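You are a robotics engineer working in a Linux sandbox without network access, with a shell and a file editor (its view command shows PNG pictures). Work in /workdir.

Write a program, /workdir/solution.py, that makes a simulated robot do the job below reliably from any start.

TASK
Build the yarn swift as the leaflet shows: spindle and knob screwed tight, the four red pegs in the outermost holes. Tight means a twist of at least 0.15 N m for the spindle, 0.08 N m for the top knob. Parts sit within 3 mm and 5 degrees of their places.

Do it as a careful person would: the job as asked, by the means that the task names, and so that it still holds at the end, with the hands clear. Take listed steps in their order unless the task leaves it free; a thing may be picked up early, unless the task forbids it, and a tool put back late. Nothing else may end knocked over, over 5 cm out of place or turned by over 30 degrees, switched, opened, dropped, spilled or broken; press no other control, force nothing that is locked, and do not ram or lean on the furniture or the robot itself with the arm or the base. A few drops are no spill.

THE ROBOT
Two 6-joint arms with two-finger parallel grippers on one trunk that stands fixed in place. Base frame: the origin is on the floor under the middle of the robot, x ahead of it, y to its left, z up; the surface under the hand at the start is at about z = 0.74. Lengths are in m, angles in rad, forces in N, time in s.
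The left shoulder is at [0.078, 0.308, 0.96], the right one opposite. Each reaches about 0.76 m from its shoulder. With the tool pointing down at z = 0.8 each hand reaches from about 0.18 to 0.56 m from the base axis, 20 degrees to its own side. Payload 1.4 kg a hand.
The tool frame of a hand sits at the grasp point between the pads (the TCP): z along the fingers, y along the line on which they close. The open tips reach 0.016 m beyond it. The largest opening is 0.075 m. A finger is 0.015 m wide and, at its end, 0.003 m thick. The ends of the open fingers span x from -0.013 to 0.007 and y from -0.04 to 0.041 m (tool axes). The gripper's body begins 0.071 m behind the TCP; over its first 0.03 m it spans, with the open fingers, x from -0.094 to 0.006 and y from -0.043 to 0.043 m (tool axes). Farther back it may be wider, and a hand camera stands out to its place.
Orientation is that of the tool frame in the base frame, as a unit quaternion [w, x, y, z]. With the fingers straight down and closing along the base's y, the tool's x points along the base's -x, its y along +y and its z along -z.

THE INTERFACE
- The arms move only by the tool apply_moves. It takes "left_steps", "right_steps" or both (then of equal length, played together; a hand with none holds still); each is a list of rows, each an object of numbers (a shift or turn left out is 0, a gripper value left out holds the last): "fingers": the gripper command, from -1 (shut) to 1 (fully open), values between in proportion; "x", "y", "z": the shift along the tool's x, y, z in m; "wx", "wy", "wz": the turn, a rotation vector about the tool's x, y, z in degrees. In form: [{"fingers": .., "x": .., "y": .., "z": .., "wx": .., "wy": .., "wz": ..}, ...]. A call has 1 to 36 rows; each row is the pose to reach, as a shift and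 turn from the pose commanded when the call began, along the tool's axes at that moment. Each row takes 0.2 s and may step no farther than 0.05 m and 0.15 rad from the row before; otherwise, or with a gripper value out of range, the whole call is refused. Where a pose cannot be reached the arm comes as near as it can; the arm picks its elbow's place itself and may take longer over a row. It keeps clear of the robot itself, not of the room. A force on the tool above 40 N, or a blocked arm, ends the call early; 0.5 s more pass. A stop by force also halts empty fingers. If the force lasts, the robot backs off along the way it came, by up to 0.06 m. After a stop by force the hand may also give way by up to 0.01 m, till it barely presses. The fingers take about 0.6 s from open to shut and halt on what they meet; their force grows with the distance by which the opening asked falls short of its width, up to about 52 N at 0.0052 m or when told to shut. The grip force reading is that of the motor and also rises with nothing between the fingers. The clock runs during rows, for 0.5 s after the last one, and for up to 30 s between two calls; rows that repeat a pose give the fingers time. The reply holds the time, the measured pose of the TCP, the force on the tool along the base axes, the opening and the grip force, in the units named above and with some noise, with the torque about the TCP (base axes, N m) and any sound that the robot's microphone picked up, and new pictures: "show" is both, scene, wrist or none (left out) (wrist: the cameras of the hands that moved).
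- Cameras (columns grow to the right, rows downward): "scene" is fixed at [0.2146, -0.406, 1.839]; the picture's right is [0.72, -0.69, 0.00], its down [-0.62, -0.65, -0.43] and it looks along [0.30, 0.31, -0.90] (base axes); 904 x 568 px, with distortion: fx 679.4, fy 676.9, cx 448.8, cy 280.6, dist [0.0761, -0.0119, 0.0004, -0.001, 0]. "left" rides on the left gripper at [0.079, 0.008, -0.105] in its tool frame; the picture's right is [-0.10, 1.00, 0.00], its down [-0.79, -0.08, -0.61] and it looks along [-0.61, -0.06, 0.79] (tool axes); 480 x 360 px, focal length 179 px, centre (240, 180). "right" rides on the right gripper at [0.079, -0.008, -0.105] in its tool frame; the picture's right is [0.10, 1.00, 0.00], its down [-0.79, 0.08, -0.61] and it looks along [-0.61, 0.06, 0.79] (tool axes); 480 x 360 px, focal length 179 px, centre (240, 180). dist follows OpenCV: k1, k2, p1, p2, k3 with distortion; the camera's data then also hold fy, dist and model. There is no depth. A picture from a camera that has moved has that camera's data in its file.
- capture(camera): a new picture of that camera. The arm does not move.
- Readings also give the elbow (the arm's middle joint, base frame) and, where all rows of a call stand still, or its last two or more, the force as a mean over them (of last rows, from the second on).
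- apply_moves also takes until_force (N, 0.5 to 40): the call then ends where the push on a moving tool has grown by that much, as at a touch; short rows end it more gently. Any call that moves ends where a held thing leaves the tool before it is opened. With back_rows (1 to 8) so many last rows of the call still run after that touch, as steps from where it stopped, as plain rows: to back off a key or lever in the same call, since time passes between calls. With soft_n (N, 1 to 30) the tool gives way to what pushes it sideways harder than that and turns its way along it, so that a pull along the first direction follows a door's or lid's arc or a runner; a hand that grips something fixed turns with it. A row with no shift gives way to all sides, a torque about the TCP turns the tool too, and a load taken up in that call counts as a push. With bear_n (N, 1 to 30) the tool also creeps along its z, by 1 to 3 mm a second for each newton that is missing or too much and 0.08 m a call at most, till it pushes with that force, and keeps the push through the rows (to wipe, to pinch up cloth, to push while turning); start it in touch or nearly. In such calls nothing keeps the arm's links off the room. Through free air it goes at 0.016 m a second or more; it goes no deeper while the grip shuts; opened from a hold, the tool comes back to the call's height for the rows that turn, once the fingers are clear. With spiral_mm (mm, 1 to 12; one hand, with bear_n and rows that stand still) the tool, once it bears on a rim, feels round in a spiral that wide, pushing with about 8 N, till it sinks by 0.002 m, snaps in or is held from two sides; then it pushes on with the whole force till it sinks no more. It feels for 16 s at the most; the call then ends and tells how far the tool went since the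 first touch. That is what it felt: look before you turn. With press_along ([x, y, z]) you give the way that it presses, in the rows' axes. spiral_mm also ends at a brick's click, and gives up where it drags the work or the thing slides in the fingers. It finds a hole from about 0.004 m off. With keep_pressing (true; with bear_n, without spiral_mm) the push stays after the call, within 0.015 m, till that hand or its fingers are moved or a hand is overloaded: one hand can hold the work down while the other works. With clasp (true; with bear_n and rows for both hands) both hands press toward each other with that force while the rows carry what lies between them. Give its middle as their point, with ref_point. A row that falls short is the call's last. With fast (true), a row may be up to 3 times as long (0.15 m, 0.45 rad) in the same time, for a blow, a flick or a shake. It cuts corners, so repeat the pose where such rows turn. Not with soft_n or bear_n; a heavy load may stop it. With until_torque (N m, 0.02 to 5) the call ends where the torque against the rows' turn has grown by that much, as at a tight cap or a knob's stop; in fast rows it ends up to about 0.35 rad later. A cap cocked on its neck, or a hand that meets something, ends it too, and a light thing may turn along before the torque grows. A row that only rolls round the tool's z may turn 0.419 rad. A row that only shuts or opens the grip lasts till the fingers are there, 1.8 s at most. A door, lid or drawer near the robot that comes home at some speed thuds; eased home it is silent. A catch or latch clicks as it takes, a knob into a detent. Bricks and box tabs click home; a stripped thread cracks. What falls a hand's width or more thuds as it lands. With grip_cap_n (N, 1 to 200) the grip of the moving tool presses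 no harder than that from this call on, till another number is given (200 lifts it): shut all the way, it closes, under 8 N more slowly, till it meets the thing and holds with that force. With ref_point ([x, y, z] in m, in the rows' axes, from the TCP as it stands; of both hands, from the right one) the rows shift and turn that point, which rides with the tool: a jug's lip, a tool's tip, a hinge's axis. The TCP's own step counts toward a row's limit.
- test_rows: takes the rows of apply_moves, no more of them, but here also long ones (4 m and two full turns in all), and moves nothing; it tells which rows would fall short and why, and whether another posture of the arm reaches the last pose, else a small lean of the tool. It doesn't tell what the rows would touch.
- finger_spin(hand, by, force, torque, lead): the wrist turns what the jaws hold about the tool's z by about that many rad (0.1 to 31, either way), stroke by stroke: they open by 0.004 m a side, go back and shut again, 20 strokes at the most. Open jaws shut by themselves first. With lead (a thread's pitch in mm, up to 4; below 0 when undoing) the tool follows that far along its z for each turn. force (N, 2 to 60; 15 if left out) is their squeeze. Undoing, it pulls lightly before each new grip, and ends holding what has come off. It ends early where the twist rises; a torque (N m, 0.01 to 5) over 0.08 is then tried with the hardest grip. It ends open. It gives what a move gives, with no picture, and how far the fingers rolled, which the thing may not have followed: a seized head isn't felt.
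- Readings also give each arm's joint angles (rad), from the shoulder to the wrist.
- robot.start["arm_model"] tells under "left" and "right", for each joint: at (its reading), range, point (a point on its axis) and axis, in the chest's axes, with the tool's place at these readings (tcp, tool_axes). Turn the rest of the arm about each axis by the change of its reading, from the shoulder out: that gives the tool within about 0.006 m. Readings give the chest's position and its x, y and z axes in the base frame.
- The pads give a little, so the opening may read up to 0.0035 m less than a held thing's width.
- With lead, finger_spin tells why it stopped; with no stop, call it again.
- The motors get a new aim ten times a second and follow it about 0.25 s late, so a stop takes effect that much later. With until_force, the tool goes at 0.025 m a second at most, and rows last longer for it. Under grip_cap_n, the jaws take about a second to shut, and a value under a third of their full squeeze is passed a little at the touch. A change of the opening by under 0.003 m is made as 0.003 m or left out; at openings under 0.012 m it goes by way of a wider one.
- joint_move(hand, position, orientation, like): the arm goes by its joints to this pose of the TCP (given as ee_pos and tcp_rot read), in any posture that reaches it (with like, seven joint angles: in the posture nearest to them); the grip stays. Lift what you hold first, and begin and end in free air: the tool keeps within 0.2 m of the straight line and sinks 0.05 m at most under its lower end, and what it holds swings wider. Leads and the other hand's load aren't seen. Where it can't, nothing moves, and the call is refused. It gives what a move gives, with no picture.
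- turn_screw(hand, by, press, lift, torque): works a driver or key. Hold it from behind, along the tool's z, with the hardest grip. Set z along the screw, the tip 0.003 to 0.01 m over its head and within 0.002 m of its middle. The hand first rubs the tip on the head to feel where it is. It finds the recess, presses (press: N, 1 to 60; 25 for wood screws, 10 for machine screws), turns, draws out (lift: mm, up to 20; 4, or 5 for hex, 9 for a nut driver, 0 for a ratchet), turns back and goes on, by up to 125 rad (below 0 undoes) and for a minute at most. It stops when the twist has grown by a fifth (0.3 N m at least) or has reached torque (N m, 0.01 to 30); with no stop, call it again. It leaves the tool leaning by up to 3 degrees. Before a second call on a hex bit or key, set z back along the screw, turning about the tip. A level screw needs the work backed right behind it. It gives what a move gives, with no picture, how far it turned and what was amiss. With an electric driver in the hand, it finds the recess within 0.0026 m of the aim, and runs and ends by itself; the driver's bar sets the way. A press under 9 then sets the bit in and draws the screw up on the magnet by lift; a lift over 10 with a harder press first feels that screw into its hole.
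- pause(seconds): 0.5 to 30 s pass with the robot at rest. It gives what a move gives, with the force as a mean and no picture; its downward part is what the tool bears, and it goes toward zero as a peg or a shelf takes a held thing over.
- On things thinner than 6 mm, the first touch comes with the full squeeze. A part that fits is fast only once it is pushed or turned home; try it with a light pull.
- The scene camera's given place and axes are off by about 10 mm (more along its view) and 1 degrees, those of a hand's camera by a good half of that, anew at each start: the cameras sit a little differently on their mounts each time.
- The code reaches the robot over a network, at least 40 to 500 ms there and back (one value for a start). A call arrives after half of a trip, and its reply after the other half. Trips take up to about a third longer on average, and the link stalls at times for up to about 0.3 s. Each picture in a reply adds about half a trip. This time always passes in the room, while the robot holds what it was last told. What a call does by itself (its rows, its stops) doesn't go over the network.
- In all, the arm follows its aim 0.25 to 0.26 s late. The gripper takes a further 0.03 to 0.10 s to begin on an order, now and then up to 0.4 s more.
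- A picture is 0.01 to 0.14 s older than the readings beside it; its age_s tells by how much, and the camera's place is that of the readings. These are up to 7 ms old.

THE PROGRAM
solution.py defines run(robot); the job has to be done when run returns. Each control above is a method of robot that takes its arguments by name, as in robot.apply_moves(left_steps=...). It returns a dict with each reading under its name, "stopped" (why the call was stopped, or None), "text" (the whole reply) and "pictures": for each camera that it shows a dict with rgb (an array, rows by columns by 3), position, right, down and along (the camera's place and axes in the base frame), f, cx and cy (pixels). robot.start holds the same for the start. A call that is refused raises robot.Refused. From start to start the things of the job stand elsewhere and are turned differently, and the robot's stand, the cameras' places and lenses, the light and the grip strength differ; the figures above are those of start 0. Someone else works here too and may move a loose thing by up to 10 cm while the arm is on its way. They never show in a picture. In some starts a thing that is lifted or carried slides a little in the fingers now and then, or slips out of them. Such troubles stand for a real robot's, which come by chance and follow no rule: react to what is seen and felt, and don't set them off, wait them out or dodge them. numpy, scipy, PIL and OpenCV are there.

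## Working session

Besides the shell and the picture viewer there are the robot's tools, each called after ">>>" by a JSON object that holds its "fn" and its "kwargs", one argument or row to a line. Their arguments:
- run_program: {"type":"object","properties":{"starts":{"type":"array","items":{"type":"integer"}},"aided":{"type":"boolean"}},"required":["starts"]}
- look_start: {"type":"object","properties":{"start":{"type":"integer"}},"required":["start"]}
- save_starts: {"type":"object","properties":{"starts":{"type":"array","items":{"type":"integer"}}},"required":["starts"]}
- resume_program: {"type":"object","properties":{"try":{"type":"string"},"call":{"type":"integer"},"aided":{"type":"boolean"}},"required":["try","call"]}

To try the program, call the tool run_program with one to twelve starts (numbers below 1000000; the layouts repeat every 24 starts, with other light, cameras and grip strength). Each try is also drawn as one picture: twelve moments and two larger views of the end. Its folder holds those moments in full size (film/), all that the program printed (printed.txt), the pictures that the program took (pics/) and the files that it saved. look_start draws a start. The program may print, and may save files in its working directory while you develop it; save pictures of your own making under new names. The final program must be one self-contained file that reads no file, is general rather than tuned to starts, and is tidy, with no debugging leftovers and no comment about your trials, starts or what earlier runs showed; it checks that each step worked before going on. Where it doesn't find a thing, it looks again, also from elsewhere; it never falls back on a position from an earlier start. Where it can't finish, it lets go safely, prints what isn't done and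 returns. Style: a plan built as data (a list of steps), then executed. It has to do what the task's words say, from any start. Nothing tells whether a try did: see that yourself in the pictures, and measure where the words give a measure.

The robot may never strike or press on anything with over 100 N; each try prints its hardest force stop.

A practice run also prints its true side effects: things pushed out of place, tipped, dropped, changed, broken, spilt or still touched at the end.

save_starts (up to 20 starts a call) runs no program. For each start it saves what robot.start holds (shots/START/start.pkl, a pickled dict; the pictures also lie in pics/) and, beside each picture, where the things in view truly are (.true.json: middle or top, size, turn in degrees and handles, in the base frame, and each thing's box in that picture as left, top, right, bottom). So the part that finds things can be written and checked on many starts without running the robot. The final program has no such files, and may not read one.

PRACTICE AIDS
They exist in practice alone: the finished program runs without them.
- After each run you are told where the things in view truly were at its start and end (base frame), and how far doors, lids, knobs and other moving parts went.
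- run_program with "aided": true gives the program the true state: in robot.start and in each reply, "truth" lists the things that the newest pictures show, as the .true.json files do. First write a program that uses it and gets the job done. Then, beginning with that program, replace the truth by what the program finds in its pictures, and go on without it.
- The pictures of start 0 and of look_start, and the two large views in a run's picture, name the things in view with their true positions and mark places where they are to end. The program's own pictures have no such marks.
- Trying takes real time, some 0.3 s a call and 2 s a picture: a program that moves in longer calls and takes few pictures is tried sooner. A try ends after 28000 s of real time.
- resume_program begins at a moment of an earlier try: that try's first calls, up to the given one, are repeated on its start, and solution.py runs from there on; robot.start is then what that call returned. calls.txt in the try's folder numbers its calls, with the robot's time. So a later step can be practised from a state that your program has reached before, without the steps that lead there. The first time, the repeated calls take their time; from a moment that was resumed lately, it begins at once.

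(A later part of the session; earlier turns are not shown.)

```bash
cd /workdir && cat src/g_skills.py
```

```text
# ---------------------------------------------------------------------------------------------
# Handling
# ---------------------------------------------------------------------------------------------

# Ways for a part on its way down, from the height that it has got to: x, y, z and the turn about z.
DESCENT = np.outer([-2, -5, -8, -10], (0, 0, MM, 0))
PECK = np.outer([2, 3.5, 3.5, 2, 0, -2, -4, -6], (0, 0, MM, 0))
RUB = np.array([(*rz(4 * phase) @ (4 * np.sin(phase), 0, -3) * MM, 2.5 * DEG * np.sin(phase) * np.sin(7 * phase))
                for phase in np.linspace(0, np.pi, 25)])
EMPTY = 4 * MM      # fingers that shut farther than this hold nothing


def pinch(part):
    """The middle of the grip on a held part, in the part's frame, with its y along the fingers' closing line."""
    across = part.pose[1, :3]
    heading = np.arctan2(-across[0], across[1])
    if part.kind.round:
        return flat(z=part.kind.grip.waist * MM, yaw=heading)
    return flat(inv(part.pose)[0, 3], 0, part.kind.grip.waist * MM, heading - wrap(heading, np.pi))


def squared(part):
    """The pose in the tool that a part takes when the fingers close on it."""
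    middle = part.pose @ pinch(part)
    turn = cv2.Rodrigues(np.cross(middle[:3, 1], (0, 1, 0)))[0]
    return frame(middle[:3, 3] * [1, 0, 1], turn @ middle[:3, :3]) @ inv(pinch(part))


def wavering(part, along, down, swing):
    """The covariance of a held part that may shift by so many mm and swing by so many degrees between the fingers."""
    axes = adjoint(pinch(part))
    return axes @ doubt(along, 0, down, 0, swing, 0) @ axes.T


def slides(part):
    """The poses in the tool that a held part may come to by sliding down and swinging between the fingers."""
    down, grip = -part.parent.world()[2, :3] * [1, 0, 1], pinch(part)
    return [frame(down * way * MM) @ part.pose @ grip @ frame(rotation=ry(swing * DEG)) @ inv(grip)
            for way, swing in product((0, 8, 16, 24), (0, -12, 12))]


class Handling(Bench):
    """Takes parts, carries them and sets them down."""

    def sight(self, hand, part, *others):
        """Looks at a part and at what it goes with, which have to be about where they are expected."""
        self.look(hand, *others, part)
        if part is hand.held and min(self.seen(part).share, self.seen(part).marks.share) < 0.6:
            self.reconsider(hand, part, slides(part), part.stray)
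        for node in (part, *others):
            if node.kind and self.seen(node).missing(node.kind):
                raise Lost(node)

    def reconsider(self, hand, part, poses, cov):
        """Moves the estimate of a part to one of some other poses, if that suits the last picture much better."""
        world, picture = self.world, self.picture
        _, now = world.try_at(picture, hand.camera, part, part.parent, part.pose, cov / 100)
        pose, best = world.best_of(picture, hand.camera, part, part.parent, poses, cov)
        if best.convincing(part.kind) and best.merit > now.merit + 20 + 0.7 * now.marks.count:
            TRACE("RECONSIDERED", part.name, twist(inv(part.pose) @ pose), now.merit, best.merit)
            steady, part.steady, part.pose = part.steady, False, pose
            world.cov = world.widened(world.cov, part, cov / 4)
            self.sighting = world.observe(picture, hand.camera, [part])
            part.steady = steady

    def reach(self, hand, part, hold, grip):
        """Brings the open fingers round a part from above, to the pose hold in its frame."""
        top = part.shape.cloud[:, 2].max() - grip.tips * MM
        self.travel(hand, raised(part.world() @ hold, top + 0.05), grip.opening)
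        self.sight(hand, part)
        if part.name in ARMS and part.parent is self.world.board:
            self.reconsider(hand, part, look_alikes(part.pose), doubt(5, 2, 0.5, 0.2, 0.2, 1))
        hand.glide(within_reach(hand, raised(part.world() @ hold, top + 0.008)), 0.06, show="wrist")
        self.sight(hand, part)
        hand.glide(part.world() @ hold, np.clip(2 * top, 0.015, 0.06), show="wrist")
        self.sight(hand, part)

    def shut(self, hand, part, hold, grip):
        """Corrects the pose of the fingers round a part and closes them on it."""
        for _ in range(3):
            miss = (hand.pose - part.world() @ hold)[:3, 3]
            if np.hypot(*miss[:2]) < 2 * MM and abs(miss[2]) < np.clip(grip.tips, 1.2, 2.2) * MM:
                break
            hand.land(part.world() @ hold)
        hand.grip(0)
        if not grip.fits(hand.opening):
            raise Trouble(f"the fingers did not close on the {part.name}")

    def take(self, hand, part, pose):
        """Grips a part, which centres it between the fingers, and lifts it a little."""
        world, hold = self.world, inv(part.world()) @ pose
        self.reach(hand, part, hold, part.kind.grip)
        self.shut(hand, part, hold, part.kind.grip)
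        if part.parent is world.board:
            self.homes[part], hand.source = part.pose, hand.pose
        world.reparent(part, hand.tool)
        part.pose = squared(part)
        axes = adjoint(pinch(part))
        hand.held, part.stray = part, wavering(part, 1.2, 5, 8)
        world.cov = world.widened(world.cov, part, axes @ doubt(0.4, 0.7, 0.7, 1, 1, 1) @ axes.T)
        hand.glide(raised(hand.pose, 0.025), 0.06, show="wrist")
        self.sight(hand, part)
        part.steady = part.kind.round

    def witness(self, hand, joint):
        """Measures the held part anew with both cameras, as one alone hardly tells how far away it is."""
        part, other = joint.part, self.other(hand)
        pose = side_vantage(other, hand, part.world()[:3, 3])
        if pose is None:
            return
        if np.linalg.norm((pose - other.pose)[:3, 3]) > 0.05:
            with suppress(Trouble):
                other.follow(way_to(other, pose), opening=WIDEST, show="wrist")
        self.world.cov, part.steady = self.world.widened(self.world.cov, part, part.stray / 4), False
        self.look(other, joint.base, part)
        self.sight(hand, part, joint.base)
        part.steady = part.kind.round
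        TRACE("witness", joint.misfit())

    def poise(self, hand, joint, height):
        """Brings the held part to rest at some height over its seat."""
        for _ in range(4):
            hand.glide(joint.over(height), 0.06, show="wrist")
            self.sight(hand, joint.part, joint.base)
            if np.linalg.norm(joint.aside()) < 2 * MM and np.linalg.norm(joint.misfit()[3:]) < DEG:
                break

    def gauge(self, hand, joint):
        """Rests the held part off-centre on the tip of its thread; returns the height that it has there.

        If that is not as expected, the part hangs lower or higher in the fingers than the pictures have told.
        """
        part = joint.part
        beside, height = 6.5 * MM * hand.pose[:3, 1] * [1, 1, 0], np.inf
        hand.glide(joint.over(joint.hover + 6 * MM, beside), 0.06)
        while height - joint.misfit()[2] > 2 * MM:
            height = joint.misfit()[2]
            if height < -joint.tip:
                raise Lost(part)
            hand.follow(hand.angles(np.array([joint.over(height + z, beside) for z in DESCENT[:, 2]])), 0)
            TRACE("G%.1f" % (joint.misfit()[2] * 1e3))
        part.stray = wavering(part, 2, 0, 4)
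        if abs(joint.misfit()[2] - joint.tip) > 2.5 * MM:
            part.pose = part.pose @ flat(z=joint.tip - joint.misfit()[2])
            TRACE("REGAUGED")
        self.sight(hand, part, joint.base)
        height = joint.misfit()[2]
        TRACE("gauged", joint.misfit())
        hand.glide(raised(hand.pose, 6 * MM), 0.06)
        return height

    def sink(self, hand, joint):
        """Lowers the held part onto its seat. Wherever it catches, it is set down anew and rubbed about."""
        drift, stalls = np.zeros(3), 0
        near = self.gauge(hand, joint) - 2.7 * MM if joint.tip else joint.near
        ahead = unit(np.cross(hand.pose[:3, 1], UP)) * bool(joint.tip)

        def gap():
            """How far the part, or else the fingertips, can still go down."""
            tips = apply(inv(joint.goal()) @ hand.pose, hand.cloud(hand.opening))[:, 2].min()
            return min(joint.misfit()[2], tips - MM)

        self.poise(hand, joint, joint.hover)
        for _ in range(100):
            if stalls > 30 or joint.tip and gap() < near - 5.5 * MM:
                break
            if gap() < near:
                return
            height = joint.misfit()[2]
            probe = rz(2.4 * stalls)[0] * 0.4 * MM * np.sqrt(np.clip(stalls - 2, 0, 14))
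            probe += 1.5 * (probe @ ahead) * ahead
            way = DESCENT if not stalls else RUB if stalls % 3 == 0 else PECK
            poses = [joint.over(max(height + z, -6 * MM), (x, y, 0) + probe - drift, turn) for x, y, z, turn in way]
            hand.follow(hand.angles(np.array(poses)), 0)
            TRACE("D" if way is DESCENT else "R" if way is RUB else "P")
            stalls = 0 if abs(joint.misfit()[2] - height) > 2.5 * MM else stalls + 1
            if stalls % 12 == 7:
                self.witness(hand, joint)
            elif stalls % 3 == 1 or gap() < near:
                self.sight(hand, joint.part, joint.base)
            if stalls:
                drift = np.clip(drift + max(1 / (stalls + 1), 0.2) * (joint.aside() - probe), -3 * MM, 3 * MM)
            TRACE("%.1f(%.1f,%.1f)" % (gap() * 1e3, *joint.aside()[:2] * 1e3))
        raise Trouble(f"the {joint.part.name} does not go home")

    def plunge(self, hand, joint):
        """Lines the held peg up with its hole and pushes it in.

        The arm dips under the peg either way, but the peg gets deep under its seat only if it is in the hole.
        """
        for attempt in range(18):
            if attempt % 3 == 0:
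                self.witness(hand, joint)
                self.poise(hand, joint, joint.hover + 3 * MM)
            for _ in range(6):
                hand.land(joint.over(joint.hover))
                TRACE("(%.1f,%.1f,%.1f)" % tuple(joint.misfit()[:3] * 1e3))
                if np.linalg.norm(joint.aside()) < 0.6 * MM:
                    break
            height, depth = joint.misfit()[2], -4 * MM
            for _ in range(4):
                hand.follow(hand.angles(np.array([joint.over(z) for z in np.arange(depth, height, 2.5 * MM)[::-1]])), 0)
                height, before = joint.misfit()[2], height
                TRACE("plunge %.1f %.1fN" % (height * 1e3, hand.wrench[2]))
                if height < -6.5 * MM:
                    hand.glide(joint.over(0), 0.03)
                    return
                if before - height < 2 * MM:
                    break
                depth = height - 8 * MM
            hand.glide(joint.over(joint.hover + 5 * MM), 0.06, show="wrist")
            self.world.loosen(self.parts["lower arm"], spread(0.3, 0.3, 0, 0.1, 0.1, 1))
            self.sight(hand, joint.part, joint.base)
        raise Trouble(f"the {joint.part.name} does not go home")

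    def release(self, hand, base):
        """Takes the strain off the held part, leaves it on base and backs off to where the fingers are over it."""
        part = hand.held
        hand.relax()
        self.world.reparent(part, base)
        hand.held = None
        self.withdraw(hand, part, part.kind.grip)

    def withdraw(self, hand, part, grip):
        hand.grip(grip.opening)
        top = part.shape.cloud[:, 2].max() - grip.tips * MM
        hand.glide(within_reach(hand, raised(hand.pose, top + 0.015)), 0.06, show="wrist")

    def seated(self, hand, joint):
        """Checks that a part is on its seat; if so, it is taken to be there from now on."""
        part, base, world = joint.part, joint.base, self.world
        goal, tilt = inv(base.world()) @ joint.goal(), 4 if part.kind.material == BRASS else 1
        world.reset(part, base, raised(goal, joint.near / 2), spread(0.6, 0.6, 2.5, tilt, tilt, 2))
        part.stray = doubt(2, 2, 4, 1, 1, 3)
        self.sight(hand, part, base)
        miss = joint.misfit()
        TRACE("left", miss, self.seen(part).count, round(self.seen(part).share, 2))
        if np.hypot(*miss[:2]) > 2.5 * MM or miss[2] > joint.near + 0.7 * MM:
            return False
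        if part.kind.material == STEEL and self.seen(part).share < 0.45:
            return False
        height = miss[2] if joint.near > 3 * MM else 0
        sigmas = spread(0.3, 0.3, 0.1 + 0.1 * abs(height) / MM, 0.1, 0.1, 1)
        world.reset(part, base, goal @ flat(z=height, yaw=miss[5]), sigmas)
        part.stray = doubt(0, 0, 0, 0, 0, 8) if part.name == "lower arm" else None
        part.play = None if part.kind.round else spread(0.05, 0.05, 0, 0.02, 0.02, 0.4)
        return True

    def place(self, hand, put, joint):
        """Carries the held part to its seat, where the tool has the pose put, and leaves it there."""
        part, base = joint.part, joint.base
        self.travel(hand, within_reach(hand, raised(put, joint.hover + 0.012 + SAG)))
        self.sight(hand, part, base)
        (self.plunge if part.name in PEGS and base.kind else self.sink)(hand, joint)
        self.release(hand, base)
        if base is self.world.board:
            self.rest(part, joint.goal(), 2, 1)
        elif not self.seated(hand, joint):
            raise Trouble(f"the {part.name} does not sit right")

    def bring(self, joint):
        """Takes a part to its seat, by way of a free place on the board if it needs another grip."""
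        part = joint.part
        brought = part.parent is joint.base and joint.misfit()[2] < joint.near + 3 * MM
        if brought and self.seated(self.regard(part), joint):
            return
        for _ in range(4):
            carry, stop = route(self.hands, part, joint.base.world() @ joint.seat, joint.hover)
            TRACE("carry", carry.hand.side, round(carry.strain, 2), stop is not None and stop[:2, 3] * 1e3)
            if carry.hand.held is not part:
                self.take(carry.hand, part, carry.take)
            if stop is None:
                self.place(carry.hand, carry.put, joint)
                return
            self.place(carry.hand, carry.put, Joint(part, self.world.board, stop, 0.008))
        raise Trouble(f"no hand can bring the {part.name} to its place")

    def restore(self, part):
        """Brings a part back to its seat if it has been found off it; tells whether it had to."""
        joint = self.joints[part]
        if joint.part.parent is joint.base:
            return False
        self.bring(joint)
        return True

    def set_down(self, hand):
        """Puts the held part back where it was taken, by feel if it cannot be done by sight."""
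        part, board = hand.held, self.world.board
        try:
            self.place(hand, hand.source, Joint(part, board, self.homes[part], 0.02))
        except Trouble:
            if hand.held:
                self.travel(hand, within_reach(hand, raised(hand.source, 0.04)))
                hand.glide(hand.source, 0.03, bias=0)
                self.release(hand, board)
        self.lose(part)

    def clear(self, hand):
        """Lifts a hand off the work, with what it still holds."""
        if hand.held and hand.opening < EMPTY:
            self.lose(hand.held)
            hand.held = None
        if not hand.held:
            hand.grip(min(hand.opening + PLAY, WIDEST))
        if hand.pose[2, 3] < 0.17:
            hand.glide(within_reach(hand, raised(hand.pose, 0.06)), 0.06)

    def recover(self, trouble, afresh):
        """Gets the hands clear after some trouble, and finds again what has been lost.

        A held part is kept, unless it is to be taken afresh, is not seen or is in the way of a search.
        """
        lost = trouble.part if isinstance(trouble, Lost) else None
        if lost and lost not in [hand.held for hand in self.hands]:
            self.lose(lost)
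        for hand in self.hands:
            self.clear(hand)
        for hand in self.hands:
            if hand.held and self.missing():
                self.search(hand)
            if hand.held and (afresh or hand.held is lost or self.missing()):
                self.set_down(hand)
        if self.missing():
            self.find(self.missing()[0].world()[:2, 3])
```

```bash
cd /workdir && cat src/h_steps.py
```

```text
# ---------------------------------------------------------------------------------------------
# The steps
# ---------------------------------------------------------------------------------------------

PITCH, THREAD = 1 * MM, 6 * MM


class Workshop(Handling):
    """The kinds of step that the plan is made of. Each may be begun again after some trouble."""

    def __init__(self, robot):
        super().__init__(robot)
        self.mishaps = Trouble, robot.Refused, np.linalg.LinAlgError
        self.turned = dict.fromkeys(self.parts, 0.0)

    def fit(self, part, base, seat, hover, **heights):
        """Puts a part on its seat."""
        self.joints[part] = Joint(self.parts[part], self.parts[base], seat, hover, **heights)
        self.bring(self.joints[part])

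    def mount(self, part, base, height, hover):
        """Puts an arm on the spindle, lengthwise on the board, where it has most room."""
        node = self.parts[part]
        heading = yaw_of(node.world()) if node.parent is self.parts[base] else np.pi / 2
        self.fit(part, base, flat(z=height, yaw=heading - yaw_of(self.parts[base].world())), hover)

    def crown(self, part, **fitting):
        """Puts a part on top of the swift, after swinging the arms aside if it lies under one of them."""
        node, arm = self.parts[part], self.parts["lower arm"].world()
        x, y, _ = apply(inv(arm), node.world()[:3, 3])
        if node.parent is self.world.board and min(abs(x), abs(y)) < 0.045 and np.hypot(x, y) < 0.225:
            self.steer(lambda: flat(*arm[:2, 3], 0, yaw_of(arm) + wrap(np.arctan2(y, x) + np.pi / 4, np.pi / 2)))
        self.fit(part, **fitting)

    def peg(self, part):
        """Puts a peg into the free outermost hole that is farthest from the peg block."""
        if part in self.joints:
            self.bring(self.joints[part])
            return
        taken = [(joint.base.name, joint.seat[0, 3]) for joint in self.joints.values()]
        ways = {(arm, x): np.linalg.norm(apply(self.parts[arm].world(), (x, 0, 0)) - PEG_SEATS[0][:3, 3])
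                for arm, x in product(ARMS, (OUTER_HOLE, -OUTER_HOLE)) if (arm, x) not in taken}
        arm, x = max(ways, key=ways.get)
        self.fit(part, arm, flat(x, 0, 4 * MM), 0.0165, near=3 * MM)

    def jiggle(self, part):
        """Pushes a thin part to and fro with the open fingers till it drops off the shoulder that it hangs on."""
        self.restore(part)
        joint = replace(self.joints[part], near=1.2 * MM)
        grip = joint.part.kind.grip
        hand, holds = longest_stroke(self.hands, grip, joint.goal(), Terrain(self.world, 0.003, [joint.base]))
        for share in (0.5, 0.15, 0.85) * 3:
            hold = joint.goal() @ holds[int(share * len(holds))]
            self.travel(hand, within_reach(hand, raised(hold, 0.025)), grip.opening)
            if self.seated(hand, joint):
                return
            hand.land(hold)
            sweep = (PLAY / 2 + 4 * MM) * np.sin(np.linspace(0, 4 * np.pi, 33)[1:])
            hand.follow(hand.angles(np.array([hold @ flat(y=y) for y in sweep])), 0)
        raise Trouble(f"the {part} does not drop home")

    def screw(self, part, grip, torque, press):
        """Turns a part clockwise, stroke by stroke, till its resistance has grown by torque.

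        Near the end of the thread it goes in small steps and presses down, so that the feet do not turn along.
        """
        if self.restore(part):
            self.turned[part] = 0
        joint, world = replace(self.joints[part], near=2.5 * MM), self.world
        node, base = joint.part, joint.base
        hand, holds = longest_stroke(self.hands, grip, node.world(), Terrain(world, 0.003, [node]))
        at = middle = len(holds) // 2
        self.reach(hand, node, holds[middle], grip)
        readings, tight = [], False
        for stroke in range(30):
            hand.land(node.world() @ holds[0], node.world() @ holds[at:0:-2], fast=True)
            self.shut(hand, node, holds[0], grip)
            axis, at = node.world(), 0
            while at < len(holds) - 1 and not tight:
                free = int((THREAD / PITCH * 2 * np.pi - 60 * DEG - self.turned[part]) / STROKE_STEP)
                steps = holds[at + 1:at + 1 + max(free, 1)]
                at += len(steps)
                self.turned[part] += len(steps) * STROKE_STEP
                hand.follow(hand.angles(axis @ steps), hand.bias(axis[:3, 3], -(4 if free > 0 else press) * UP))
                readings.append(hand.wrench[5])
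                rises = np.array(readings[-3:]) - min(np.median(readings), 0.1)
                tight = rises[-1] > torque or rises.min() > 0.8 * torque
                TRACE("%.0f:%.2f" % (self.turned[part] / DEG, hand.wrench[5]))
            node.pose = node.pose @ flat(z=max(THREAD - PITCH * self.turned[part] / (2 * np.pi), 0) - joint.misfit()[2])
            hand.relax()
            hand.grip(grip.opening)
            if tight or stroke % 4 == 3:
                world.loosen(base, spread(1, 1, 0, 0, 0, 6))
                world.loosen(node, spread(0, 0, 1, 0, 0, 0))
                self.sight(hand, node, base)
            if tight:
                back = holds[np.linspace(at, middle, 1 + abs(at - middle)).astype(int)]
                hand.follow(hand.angles(raised(axis @ back, 5 * MM)))
                self.withdraw(hand, node, grip)
                if self.seated(hand, joint):
                    return
                break
        raise Trouble(f"the {part} does not get tight")

    def slide(self, leftmost):
        """Slides the swift toward where the left hand reaches all its holes, with the arms square to the board."""
        x, y, _ = apply(self.world.trunk.world(), (0.41, 0.12, 0))
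        self.steer(lambda: flat(np.clip(x, -0.05, 0.015), np.clip(y, -0.05, leftmost), 0, np.pi / 2))

    def align(self):
        """Turns the arms in line with the feet."""
        self.steer(self.parts["studded foot"].world)

    def steer(self, site):
        """Moves the swift by one of its arms till the lower arm lies over the pose that site gives."""
        world, base, arms = self.world, self.parts["studded foot"], [self.parts[name] for name in ARMS]
        for _ in range(5):
            goal = turned_like(raised(site(), arms[0].pose[2, 3]), arms[0])
            miss = twist(inv(goal) @ arms[0].world())
            TRACE("steer", miss)
            if np.hypot(*miss[:2]) < 0.018 and abs(miss[5]) < 2 * DEG:
                return
            here, there, shift = Room(world), Room(world, [base]), goal @ inv(arms[0].world())
            carries = {arm: Carry(Holds(self.hands, arm.kind, arm.world(), here, 0.03),
                                  Holds(self.hands, arm.kind, shift @ arm.world(), there, 0.03)) for arm in arms}
            arm, carry = min(carries.items(), key=lambda entry: entry[1].strain)
            if np.isinf(carry.strain):
                break
            hand, hold, grip = carry.hand, inv(arm.world()) @ carry.take, arm.kind.grip
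            self.reach(hand, arm, hold, grip)
            self.shut(hand, arm, hold, grip)
            grasp = inv(arms[0].world()) @ arm.world() @ hold
            for _ in range(3):
                moved = hand.pose @ inv(grasp)
                way, turn = (goal - moved)[:3, 3] * [1, 1, 0], yaw_of(inv(moved) @ goal)
                TRACE("drag", way * 1e3, round(turn / DEG, 1))
                if np.linalg.norm(way) > 0.012:
                    pull = hand.bias(hand.pose[:3, 3], 3 * unit(way))
                elif abs(turn) > 0.7 * DEG:
                    pull, goal = 0, frame(-way) @ goal
                else:
                    break
                count = 4 + int(max(np.linalg.norm(way) / 0.008, abs(turn) / 0.04))
                hand.follow(hand.angles(line(moved, goal, eased(count)) @ grasp), pull)
            hand.relax()
            moved = hand.pose @ inv(grasp)
            base.pose = flat(*moved[:2, 3], yaw=yaw_of(base.pose))
            arms[0].pose = arms[0].pose @ flat(yaw=yaw_of(inv(arms[0].world()) @ moved))
            world.loosen(base, spread(3, 3, 0, 0, 0, 5))
            world.loosen(arms[0], spread(0, 0, 0, 0, 0, 5))
            self.withdraw(hand, arm, grip)
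            self.sight(hand, arm, base)
        raise Trouble("the arms cannot be brought in line")

    def inspect(self):
        """Looks the finished swift over from both sides."""
        if any([self.restore(name) for name in PEGS]):
            self.align()
        for hand in self.hands:
            if self.view(hand, self.parts["knob"].world()[:3, 3], 0.33):
                for name in PEGS:
                    self.sight(hand, self.parts[name])

    def leave(self):
        """Sets down what a hand still holds, and takes both hands clear."""
        for hand in self.hands:
            with suppress(*self.mishaps):
                self.clear(hand)
                if hand.held:
                    self.set_down(hand)
        for hand in self.hands:
            with suppress(*self.mishaps):
                self.park(hand)


def step(text, action, **arguments):
    return text, action, arguments


PLAN = [
    step("find the parts", Workshop.survey),
    step("lay the cross foot into the studded foot", Workshop.fit,
         part="cross foot", base="studded foot", seat=flat(yaw=np.pi / 2), hover=0.025),
    step("set the spindle on the stud", Workshop.fit,
         part="spindle", base="studded foot", seat=flat(z=0.02), hover=0.015, near=9 * MM, tip=11 * MM),
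    step("screw the spindle tight", Workshop.screw, part="spindle", grip=Grip(20, 4, 11), torque=0.23, press=14),
    step("put the collar on", Workshop.fit, part="collar", base="studded foot", seat=flat(z=0.02), hover=0.084),
    step("put the bearing ring on", Workshop.fit, part="ring", base="studded foot", seat=flat(z=0.06), hover=0.044),
    step("put the lower arm on", Workshop.mount, part="lower arm", base="studded foot", height=0.068, hover=0.036),
    step("lay the upper arm into the lower one", Workshop.fit,
         part="upper arm", base="lower arm", seat=flat(yaw=np.pi / 2), hover=0.036),
    step("slide the swift to where its arms can swing", Workshop.slide, leftmost=0.035),
    step("put the washer on", Workshop.fit,
         part="washer", base="studded foot", seat=flat(z=0.086), hover=0.018, near=6 * MM),
    step("see that the washer lies flat", Workshop.jiggle, part="washer"),
    step("set the knob on the spindle", Workshop.crown,
         part="knob", base="studded foot", seat=flat(z=0.09), hover=0.014, near=7.5 * MM, tip=10 * MM),
    step("screw the knob tight", Workshop.screw, part="knob", grip=Grip(30, 2.5, 8), torque=0.14, press=10),
    step("slide the swift to where all its holes are in reach", Workshop.slide, leftmost=0.12),
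    *[step(f"put {name} into an outermost hole", Workshop.peg, part=name) for name in PEGS],
    step("turn the arms in line with the feet", Workshop.align),
    step("look the swift over", Workshop.inspect),
]
ATTEMPTS = 6


def carry_out(shop, text, action, arguments):
    """Does one step, again and again if need be; tells whether it is done."""
    trouble = None
    for attempt in range(ATTEMPTS):
        try:
            if trouble:
                shop.recover(trouble, afresh=attempt % 2 == 0)
            action(shop, **arguments)
            return True
        except shop.mishaps as error:
            trouble = error
            print(f"{text}: {trouble}")
    return False


def run(robot):
    shop = Workshop(robot)
    remaining = list(PLAN)
    while remaining and carry_out(shop, *remaining[0]):
        remaining.pop(0)
    shop.leave()
    print("Not done: " + "; ".join(text for text, _, _ in remaining) if remaining else "The yarn swift is built.")
```

```bash
cd /workdir && cat src/f_bench.py src/d_hands.py
```

```text
# ---------------------------------------------------------------------------------------------
# Looking and finding
# ---------------------------------------------------------------------------------------------

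PEGS = [f"peg {number}" for number in (1, 2, 3, 4)]
ARMS = ("lower arm", "upper arm")
TWINS = {"studded foot": "cross foot", "cross foot": "studded foot", "lower arm": "upper arm", "upper arm": "lower arm"}
SEATS = {"spindle": HOLDERS["spindle holder"][0], "washer": raised(HOLDERS["washer pin"][0], 9 * MM),
         **dict(zip(PEGS, PEG_SEATS))}
# What the left hand looks at first, from how far and turned how; the right one mirrors it.
OVERVIEWS = [(0, 0.29, 0.33, 0), (0.06, 0.2, 0.26, 35), (-0.04, 0.04, 0.26, -35)]
LOOKOUTS = np.array([(0.0, 0.0), (0.06, -0.2), (-0.08, 0.0), (0.09, 0.26), (0.07, -0.36), (-0.1, -0.25),
                     (0.13, -0.08), (-0.1, 0.2), (0.12, 0.08), (-0.06, -0.4)])


@dataclass(frozen=True)
class Joint:
    """Where a part belongs."""
    part: Node
    base: Node
    seat: np.ndarray        # its pose in the base's frame
    hover: float            # the height over the seat at which it is lined up
    near: float = 1.5 * MM  # the height over the seat under which it counts as on
    tip: float = 0          # the height over the seat at which it meets the tip of a thread, if it goes on one

    def goal(self):
        """The seat, turned about its z as near to the part's present heading as the part's shape allows."""
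        return turned_like(self.base.world() @ self.seat, self.part)

    def misfit(self):
        return twist(inv(self.goal()) @ self.part.world())

    def aside(self):
        """How far the part is beside its seat, in the board's axes."""
        return (self.part.world() - self.goal())[:3, 3] * [1, 1, 0]

    def over(self, height, shift=0, turn=0):
        """The tool's pose that holds the part at some height over the seat."""
        return frame(height * UP + shift) @ self.goal() @ flat(yaw=turn) @ inv(self.part.pose)


def turned_like(goal, part):
    turn = yaw_of(inv(goal) @ part.world())
    return goal @ flat(yaw=turn if part.kind.round else turn - wrap(turn, np.pi))


def look_alikes(pose):
    """The poses of an arm in which some of its holes lie where they do in this one."""
    return [pose @ flat(count * HOLE_PITCH) for count in range(-2, 3)]


class Bench:
    """The two hands and the parts, and the ways to find the parts and to keep them in sight."""

    def __init__(self, robot):
        self.world = World()
        self.hands = [Hand(robot, self.world, side) for side in ("right", "left")]
        kinds = {name: kind for name, kind in KINDS.items() if name != "peg"} | dict.fromkeys(PEGS, KINDS["peg"])
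        self.parts = {name: self.world.add(Node(name, self.world.board, np.eye(4), kind=kind), np.zeros(6))
                      for name, kind in kinds.items()}
        self.joints, self.homes = {}, {}    # where each part belongs, and where it was taken from
        self.loose = {part for name, part in self.parts.items() if name not in SEATS}   # what may stand anywhere
        for part in self.parts.values():
            part.known = False

    def calibrate(self, hand, picture):
        """Finds out how the camera sits on the hand, from the fingers that it shows."""
        fingers = list(hand.fingers.values())
        self.world.cov, _ = self.world.adjust(picture, hand.camera, fingers, self.world.cov, (24, 12, 5, 3))

    def rest(self, part, pose, shift=4, turn=3):
        """Notes that a part stands on the board, to within so many mm and degrees."""
        self.world.reset(part, self.world.board, pose, spread(shift, shift, 0.03, 0.02, 0.02, turn))
        part.stray = doubt(6, 6, 0, 0, 0, 4)

    def lose(self, part):
        """Notes that a part has to be looked for. If the arms sit on it, they may have swung, too."""
        self.loose.add(part)
        if not part.under(self.world.board):
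            self.rest(part, self.world.lying(*part.world()[:2, 3], yaw_of(part.world())))
        for node in (part, self.parts["lower arm"]):
            node.known = node.known and not node.under(part)

    def missing(self):
        return [part for part in self.parts.values() if not part.known]

    def in_holder(self, picture, camera, part):
        if part.name not in SEATS:
            return False
        world, seat = self.world, SEATS[part.name]
        _, seen = world.try_at(picture, camera, part, world.board, seat, doubt(1.5, 1.5, 0.5, 0.3, 0.3, 0))
        if seen.convincing(part.kind):
            world.reset(part, world.board, seat, spread(0.7, 0.7, 0.1, 1.5, 1.5, 0))
            part.stray = None
        return part.known

    def on_base(self, picture, camera, part):
        """Looks for a part where it has been brought to: on its seat, or caught on the way there."""
        joint = self.joints.get(part.name)
        if not joint or not joint.base.found():
            return False
        if part.name == "lower arm":
            poses = [joint.seat @ flat(yaw=yaw) for yaw in np.arange(0, 360, 6) * DEG]
        else:
            poses = [raised(joint.seat, height) for height in np.arange(0, joint.hover, 8 * MM)]
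        pose, seen = self.world.best_of(picture, camera, part, joint.base, poses, doubt(1, 1, 3, 1, 1, 3))
        if seen.convincing(part.kind) and seen.count >= 35:
            self.world.reset(part, joint.base, pose, spread(0.5, 0.5, 1, 1, 1, 1))
            part.stray = doubt(1, 1, 3, 1, 1, 8)
        return part.known

    def on_board(self, picture, camera, part):
        """Looks for a part that stands anywhere in a picture."""
        world, kind, found = self.world, part.kind, []
        loaded = any(other.parent is part for other in self.parts.values())
        guesses = world.candidates(picture, camera, part) if part in self.loose and kind.material != STEEL else []
        if loaded:
            guesses += [part.pose @ flat(yaw=yaw) for yaw in np.arange(-40, 50, 10) * DEG]
        for guess in guesses:
            cov = doubt(5, 5, 1.5, 0.7, 0.7, 0 if kind.round else 3)
            pose, seen = world.try_at(picture, camera, part, world.board, guess, cov)
            if seen.share > 0.6 and kind.material == PINE:
                pose, seen = world.best_of(picture, camera, part, world.board, look_alikes(pose), cov)
            if seen.convincing(kind) and (kind.round or loaded or self.is_bar(picture, camera, part, pose, seen)):
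                found.append((seen.merit, world.lying(*pose[:2, 3], yaw_of(pose))))
        if found:
            self.rest(part, max(found, key=lambda entry: entry[0])[1])
        return part.known

    def is_bar(self, picture, camera, part, pose, seen):
        """Whether enough of a bar shows, and its middle looks like its own rather than its twin's."""
        kind, world, cov = part.kind, self.world, doubt(0.3, 0.3, 0.3, 0.1, 0.1, 0.1)
        if seen.share < 0.75 or seen.marks.share < 0.6 or np.ptp(seen.edges.along) < 0.6 * kind.length * MM:
            return False
        own, other = (world.try_at(picture, camera, part, world.board, pose, cov, shape)[1]
                      for shape in (kind.shape, KINDS[TWINS[part.name]].shape))
        own, other = (sighting[abs(sighting.edges.along) < (kind.width / 2 + 4) * MM] for sighting in (own, other))
        return own.count >= 15 and own.share > max(other.share + 0.2, 0.7)

    def look(self, hand, *focus):
        """Corrects the estimate with a new picture from a hand."""
        self.picture = hand.picture()
        self.sighting = self.world.observe(self.picture, hand.camera, focus)

    def seen(self, part):
        return self.world.of(self.sighting, part)

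    def other(self, hand):
        return self.hands[1 - self.hands.index(hand)]

    def park(self, hand):
        pose = frame((0.26, 0.46 * SIDES[hand.side], 0.97), pointing(0.6 * SIDES[hand.side], 0.1))
        angles = backward(hand.side, pose)
        if abs(angles - hand.tool.angles).max() > 0.05:
            hand.follow(way_to(hand, hand.pose_at(angles)))

    def travel(self, hand, pose, opening=None):
        """Takes a hand over everything to a pose, with the other hand out of its way."""
        self.park(self.other(hand))
        hand.follow(way_to(hand, pose), opening=opening, show="wrist")

    def view(self, hand, point, distance=0.3, turn=0):
        """Moves a hand so that its camera sees a point well; returns False where it cannot."""
        poses = vantages(hand, point, distance + np.array([0, 0.04, 0.08]), (turn, 0, 35, -35))
        if len(poses):
            self.travel(hand, poses[0], None if hand.held else WIDEST)
        return len(poses) > 0

    def regard(self, part):
        """Brings the camera that gets the nearest to a part over it; returns its hand."""
        point = part.world()[:3, 3]
        for hand in self.hands[::1 if apply(inv(self.world.trunk.world()), point)[1] < 0 else -1]:
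            if self.view(hand, point, 0.2):
                return hand
        raise Trouble(f"no camera gets a view of the {part.name}")

    def search(self, hand):
        """Looks for all the parts that are not known in a new picture."""
        self.look(hand)
        for part in self.missing():
            if any(where(self.picture, hand.camera, part) for where in (self.in_holder, self.on_base, self.on_board)):
                TRACE("found", part.name, part.parent.name, part.world()[:3, 3] * 1e3)
                self.world.cov, _ = self.world.adjust(self.picture, hand.camera, [part], self.world.cov, (3,))

    def survey(self):
        """Finds out how the cameras sit and where the board is, and then finds all the parts."""
        for hand in self.hands:
            picture = hand.picture()
            self.calibrate(hand, picture)
            if hand is self.hands[0]:
                self.world.register(picture, hand.camera)
        for hand in self.hands:
            sign, oriented = SIDES[hand.side], False
            for x, y, distance, turn in OVERVIEWS:
                if self.view(hand, np.array([x, y * sign, 0]), distance, turn * sign):
                    oriented = oriented or self.world.register(hand.picture(), hand.camera)
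                    if oriented:
                        self.search(hand)
            if not oriented:
                raise Trouble(f"the {hand.side} camera does not find the board")
        self.find()

    def find(self, near=None):
        """Looks over the board from one place after another till all the parts are known."""
        spots = LOOKOUTS if near is None else [near, *sorted(LOOKOUTS, key=lambda spot: np.hypot(*(spot - near)))]
        for turn in (0, 50, -50):
            for spot in spots:
                hand = self.hands[int(apply(inv(self.world.trunk.world()), np.r_[spot, 0])[1] > 0)]
                if self.missing() and self.view(hand, np.r_[spot, 0], 0.26, turn):
                    self.search(hand)
            self.loose.update(self.missing())
        if self.missing():
            raise Trouble("not found: " + ", ".join(part.name for part in self.missing()))

# ---------------------------------------------------------------------------------------------
# Hands
# ---------------------------------------------------------------------------------------------

WIDEST = 0.075
FRICTION = np.array([4, 11, 7, 5, 5, 5]) * 1e-3     # how far each joint trails its command
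STIFFNESS = np.array([80, 80, 80, 10, 10, 10])      # N m for each radian by which it trails
ROW = ("x", "y", "z", "wx", "wy", "wz")


def eased(count):
    """Shares of a way that begins and ends slowly."""
    shares = np.arange(1, count + 1) / count
    return shares * shares * (3 - 2 * shares)


def raised(pose, height):
    return flat(z=height) @ pose


def line(start, end, shares):
    turn = twist(inv(start) @ end)[3:]
    return np.array([frame(start[:3, 3] + share * (end - start)[:3, 3],
                           start[:3, :3] @ cv2.Rodrigues(share * turn)[0]) for share in shares])


class Hand:
    """An arm with its gripper and camera. Poses are true ones, as far as the world estimate knows."""

    def __init__(self, robot, world, side):
        self.robot, self.world, self.side = robot, world, side
        sign = SIDES[side]
        along = unit(np.array([-0.6084, -0.06 * sign, 0.7913]))
        down = unit(np.cross(along, [-0.0977 * sign, 0.9952, 0]))
        mount = frame((0.0795, 0.0075 * sign, -0.105), np.c_[np.cross(down, along), down, along])
        self.stand = world.add(Node("stand", world.trunk, flat(0.011, 0, -0.004)), spread(10, 5, 4, 0.4, 0.4, 0.1))
        self.tool = world.add(Tool(side, self.stand, self.reading(robot.start)), np.r_[Tool.OFFSETS, Tool.WOBBLE])
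        self.camera = world.add(Node("camera", self.tool, mount, CAMERA), spread(6, 6, 6, 0.35, 0.35, 0.35))
        self.fingers = {sign: world.add(Node("finger", self.tool, np.eye(4), FINGERS[sign])) for sign in FINGERS}
        self.aim = self.command = self.tool.angles
        self.friction, self.trim = FRICTION, np.zeros(6)
        self.held = self.source = None     # the part in the fingers, and the tool's pose where it was taken
        self.read(robot.start)

    @property
    def pose(self):
        return self.tool.world()

    def reading(self, reply):
        w, *xyz = reply[f"{self.side}_tcp_rot"]
        return backward(self.side, frame(reply[f"{self.side}_ee_pos"], Rotation.from_quat([*xyz, w]).as_matrix()))

    def read(self, reply):
        self.world.move(self.tool, self.reading(reply))
        self.opening = reply[f"{self.side}_gripper_width"]
        self.wrench = np.r_[reply[f"{self.side}_force"], reply[f"{self.side}_wrist_torque"]]
        self.snapshot = reply["pictures"].get(self.side)
        for sign, node in self.fingers.items():
            node.pose = flat(y=sign * self.opening / 2)

    def angles(self, poses):
        """The joint readings at which the tool truly has these poses."""
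        return backward(self.side, inv(self.stand.world()) @ poses) - self.tool.offsets()

    def pose_at(self, angles):
        return self.stand.world() @ forward(self.side, angles + self.tool.offsets())[0]

    def cloud(self, opening):
        """Points on the hand in the tool's axes, with the fingers this far apart."""
        fingers = [shape.cloud + (0, sign * opening / 2, 0) for sign, shape in FINGERS.items()]
        return np.vstack([*fingers, PALM.cloud, apply(self.camera.pose, CAMERA.cloud)])

    def reaches(self, poses, opening, spare):
        """Which poses leave the joints so much to spare and keep the hand off the robot's trunk."""
        angles = self.angles(poses)
        fine, cloud = slack(angles) > spare, self.cloud(opening)
        for index in np.argwhere(fine & (apply(inv(self.stand.world()), poses[..., :3, 3])[..., 0] < 0.34)):
            x, y, z = apply(forward(self.side, angles[tuple(index)])[0], cloud).T
            in_stand, in_shoulder = (x < 0.17) & (z < 0.87), (np.hypot(x - 0.06, abs(y) - 0.3) < 0.09) & (z < 1.03)
            fine[tuple(index)] = not (in_stand | in_shoulder).any()
        return fine

    def bias(self, point, force, torque=(0, 0, 0)):
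        """How far the joints must be told beyond where they are to exert a wrench at a point."""
        screws = adjoint(self.stand.world()) @ self.tool.screws
        return np.r_[force, np.cross(point, force) + torque] @ screws / STIFFNESS

    def send(self, commands, opening=None, **options):
        """Plays joint commands as rows, with as many rows between them as the step limits ask for."""
        path, turn = [self.command], 0.28 if options.get("fast") else 0.14
        for command in commands:
            step = twist(inv(forward(self.side, path[-1])[0]) @ forward(self.side, command)[0])
            count = 1 + int(max(np.linalg.norm(step[:3]) / 0.045, np.linalg.norm(step[3:]) / turn))
            path += list(np.linspace(path[-1], command, count + 1)[1:])
        path = np.clip(path[1:], LOWEST - [0, 0, 0.08, 0, 0, 0], HIGHEST - 0.003)
        grip = {} if opening is None else {"fingers": float(np.clip(2 * opening / WIDEST - 1, -1, 1))}
        for chunk in np.array_split(path, 1 + (len(path) - 1) // 36):
            origin = inv(forward(self.side, self.command)[0])
            steps = [twist(origin @ forward(self.side, angles)[0]) / np.repeat([1, DEG], 3) for angles in chunk]
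            rows = [dict(zip(ROW, step.tolist()), **grip) for step in steps]
            reply = self.robot.apply_moves(**{f"{self.side}_steps": rows}, **options)
            self.command = chunk[-1]
            self.read(reply)
            if reply["stopped"] or "out of reach" in reply["text"]:
                self.anchor()
                if self.held and "left the tool" in reply["text"]:
                    part, self.held = self.held, None
                    raise Lost(part)
                raise Trouble(f"the {self.side} arm was stopped: {reply['stopped'] or 'out of reach'}")

    def anchor(self):
        """Sets the command to where the arm is, after a stop has left it unknown."""
        self.aim = self.command = np.clip(self.tool.angles, LOWEST + 0.01, HIGHEST - 0.01)
        pose = forward(self.side, self.command)[0]
        orientation = np.roll(Rotation.from_matrix(pose[:3, :3]).as_quat(), 1).tolist()
        with suppress(self.robot.Refused):
            self.read(self.robot.joint_move(hand=self.side, position=pose[:3, 3].tolist(), orientation=orientation))

    def follow(self, path, bias=None, **options):
        """Goes through joint angles, leading each joint by its friction in the way that it has to go.

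        A bias presses on something. Without one the way is free, and what is left over improves the lead.
        """
        if slack(path[-1]) < -0.01:
            raise Trouble(f"the {self.side} arm does not reach far enough")
        at, commands = self.tool.angles, []
        load = self.bias(self.held.world()[:3, 3], self.held.kind.weight * UP) if self.held else 0
        for angles in path:
            way = np.tanh((angles - at) / 0.001)
            commands.append(angles + self.friction * way + self.trim + load + (0 if bias is None else bias))
            at = angles - np.clip(angles - at, -0.001, 0.001)
        self.aim = path[-1]
        self.send(commands + commands[-1:], **options)
        if bias is None:
            miss = np.clip(self.aim - self.tool.angles, -0.01, 0.01)
            self.trim = np.clip(self.trim + 0.5 * miss, -0.02, 0.02)
            self.friction = np.clip(self.friction + 0.3 * miss * way, FRICTION / 2, FRICTION * 2)

    def glide(self, pose, speed=0.1, **options):
        """Goes straight to a pose."""
        way = twist(inv(self.pose) @ pose)
        count = 2 + int(max(np.linalg.norm(way[:3]) / speed, np.linalg.norm(way[3:]) / (5 * speed)) / 0.2)
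        self.follow(self.angles(line(self.pose, pose, eased(count))), **options)

    def land(self, pose, before=(), **options):
        """Comes down on a pose from just above it, where the joints' friction is best known."""
        path = [raised(way, 8 * MM) for way in before]
        path += [raised(pose, height * MM) for height in (6, 8, 8, 6, 3.5, 1.2, 0)]
        self.follow(self.angles(np.array(path)), **options)

    def relax(self):
        """Stops pressing on what the hand touches."""
        self.follow([self.tool.angles], 0)

    def grip(self, opening, **options):
        self.send([self.command] * 2, opening, **options)

    def picture(self):
        data, self.snapshot = self.snapshot, None
        return Picture(data or self.robot.capture(camera=self.side)["pictures"][self.side])
```

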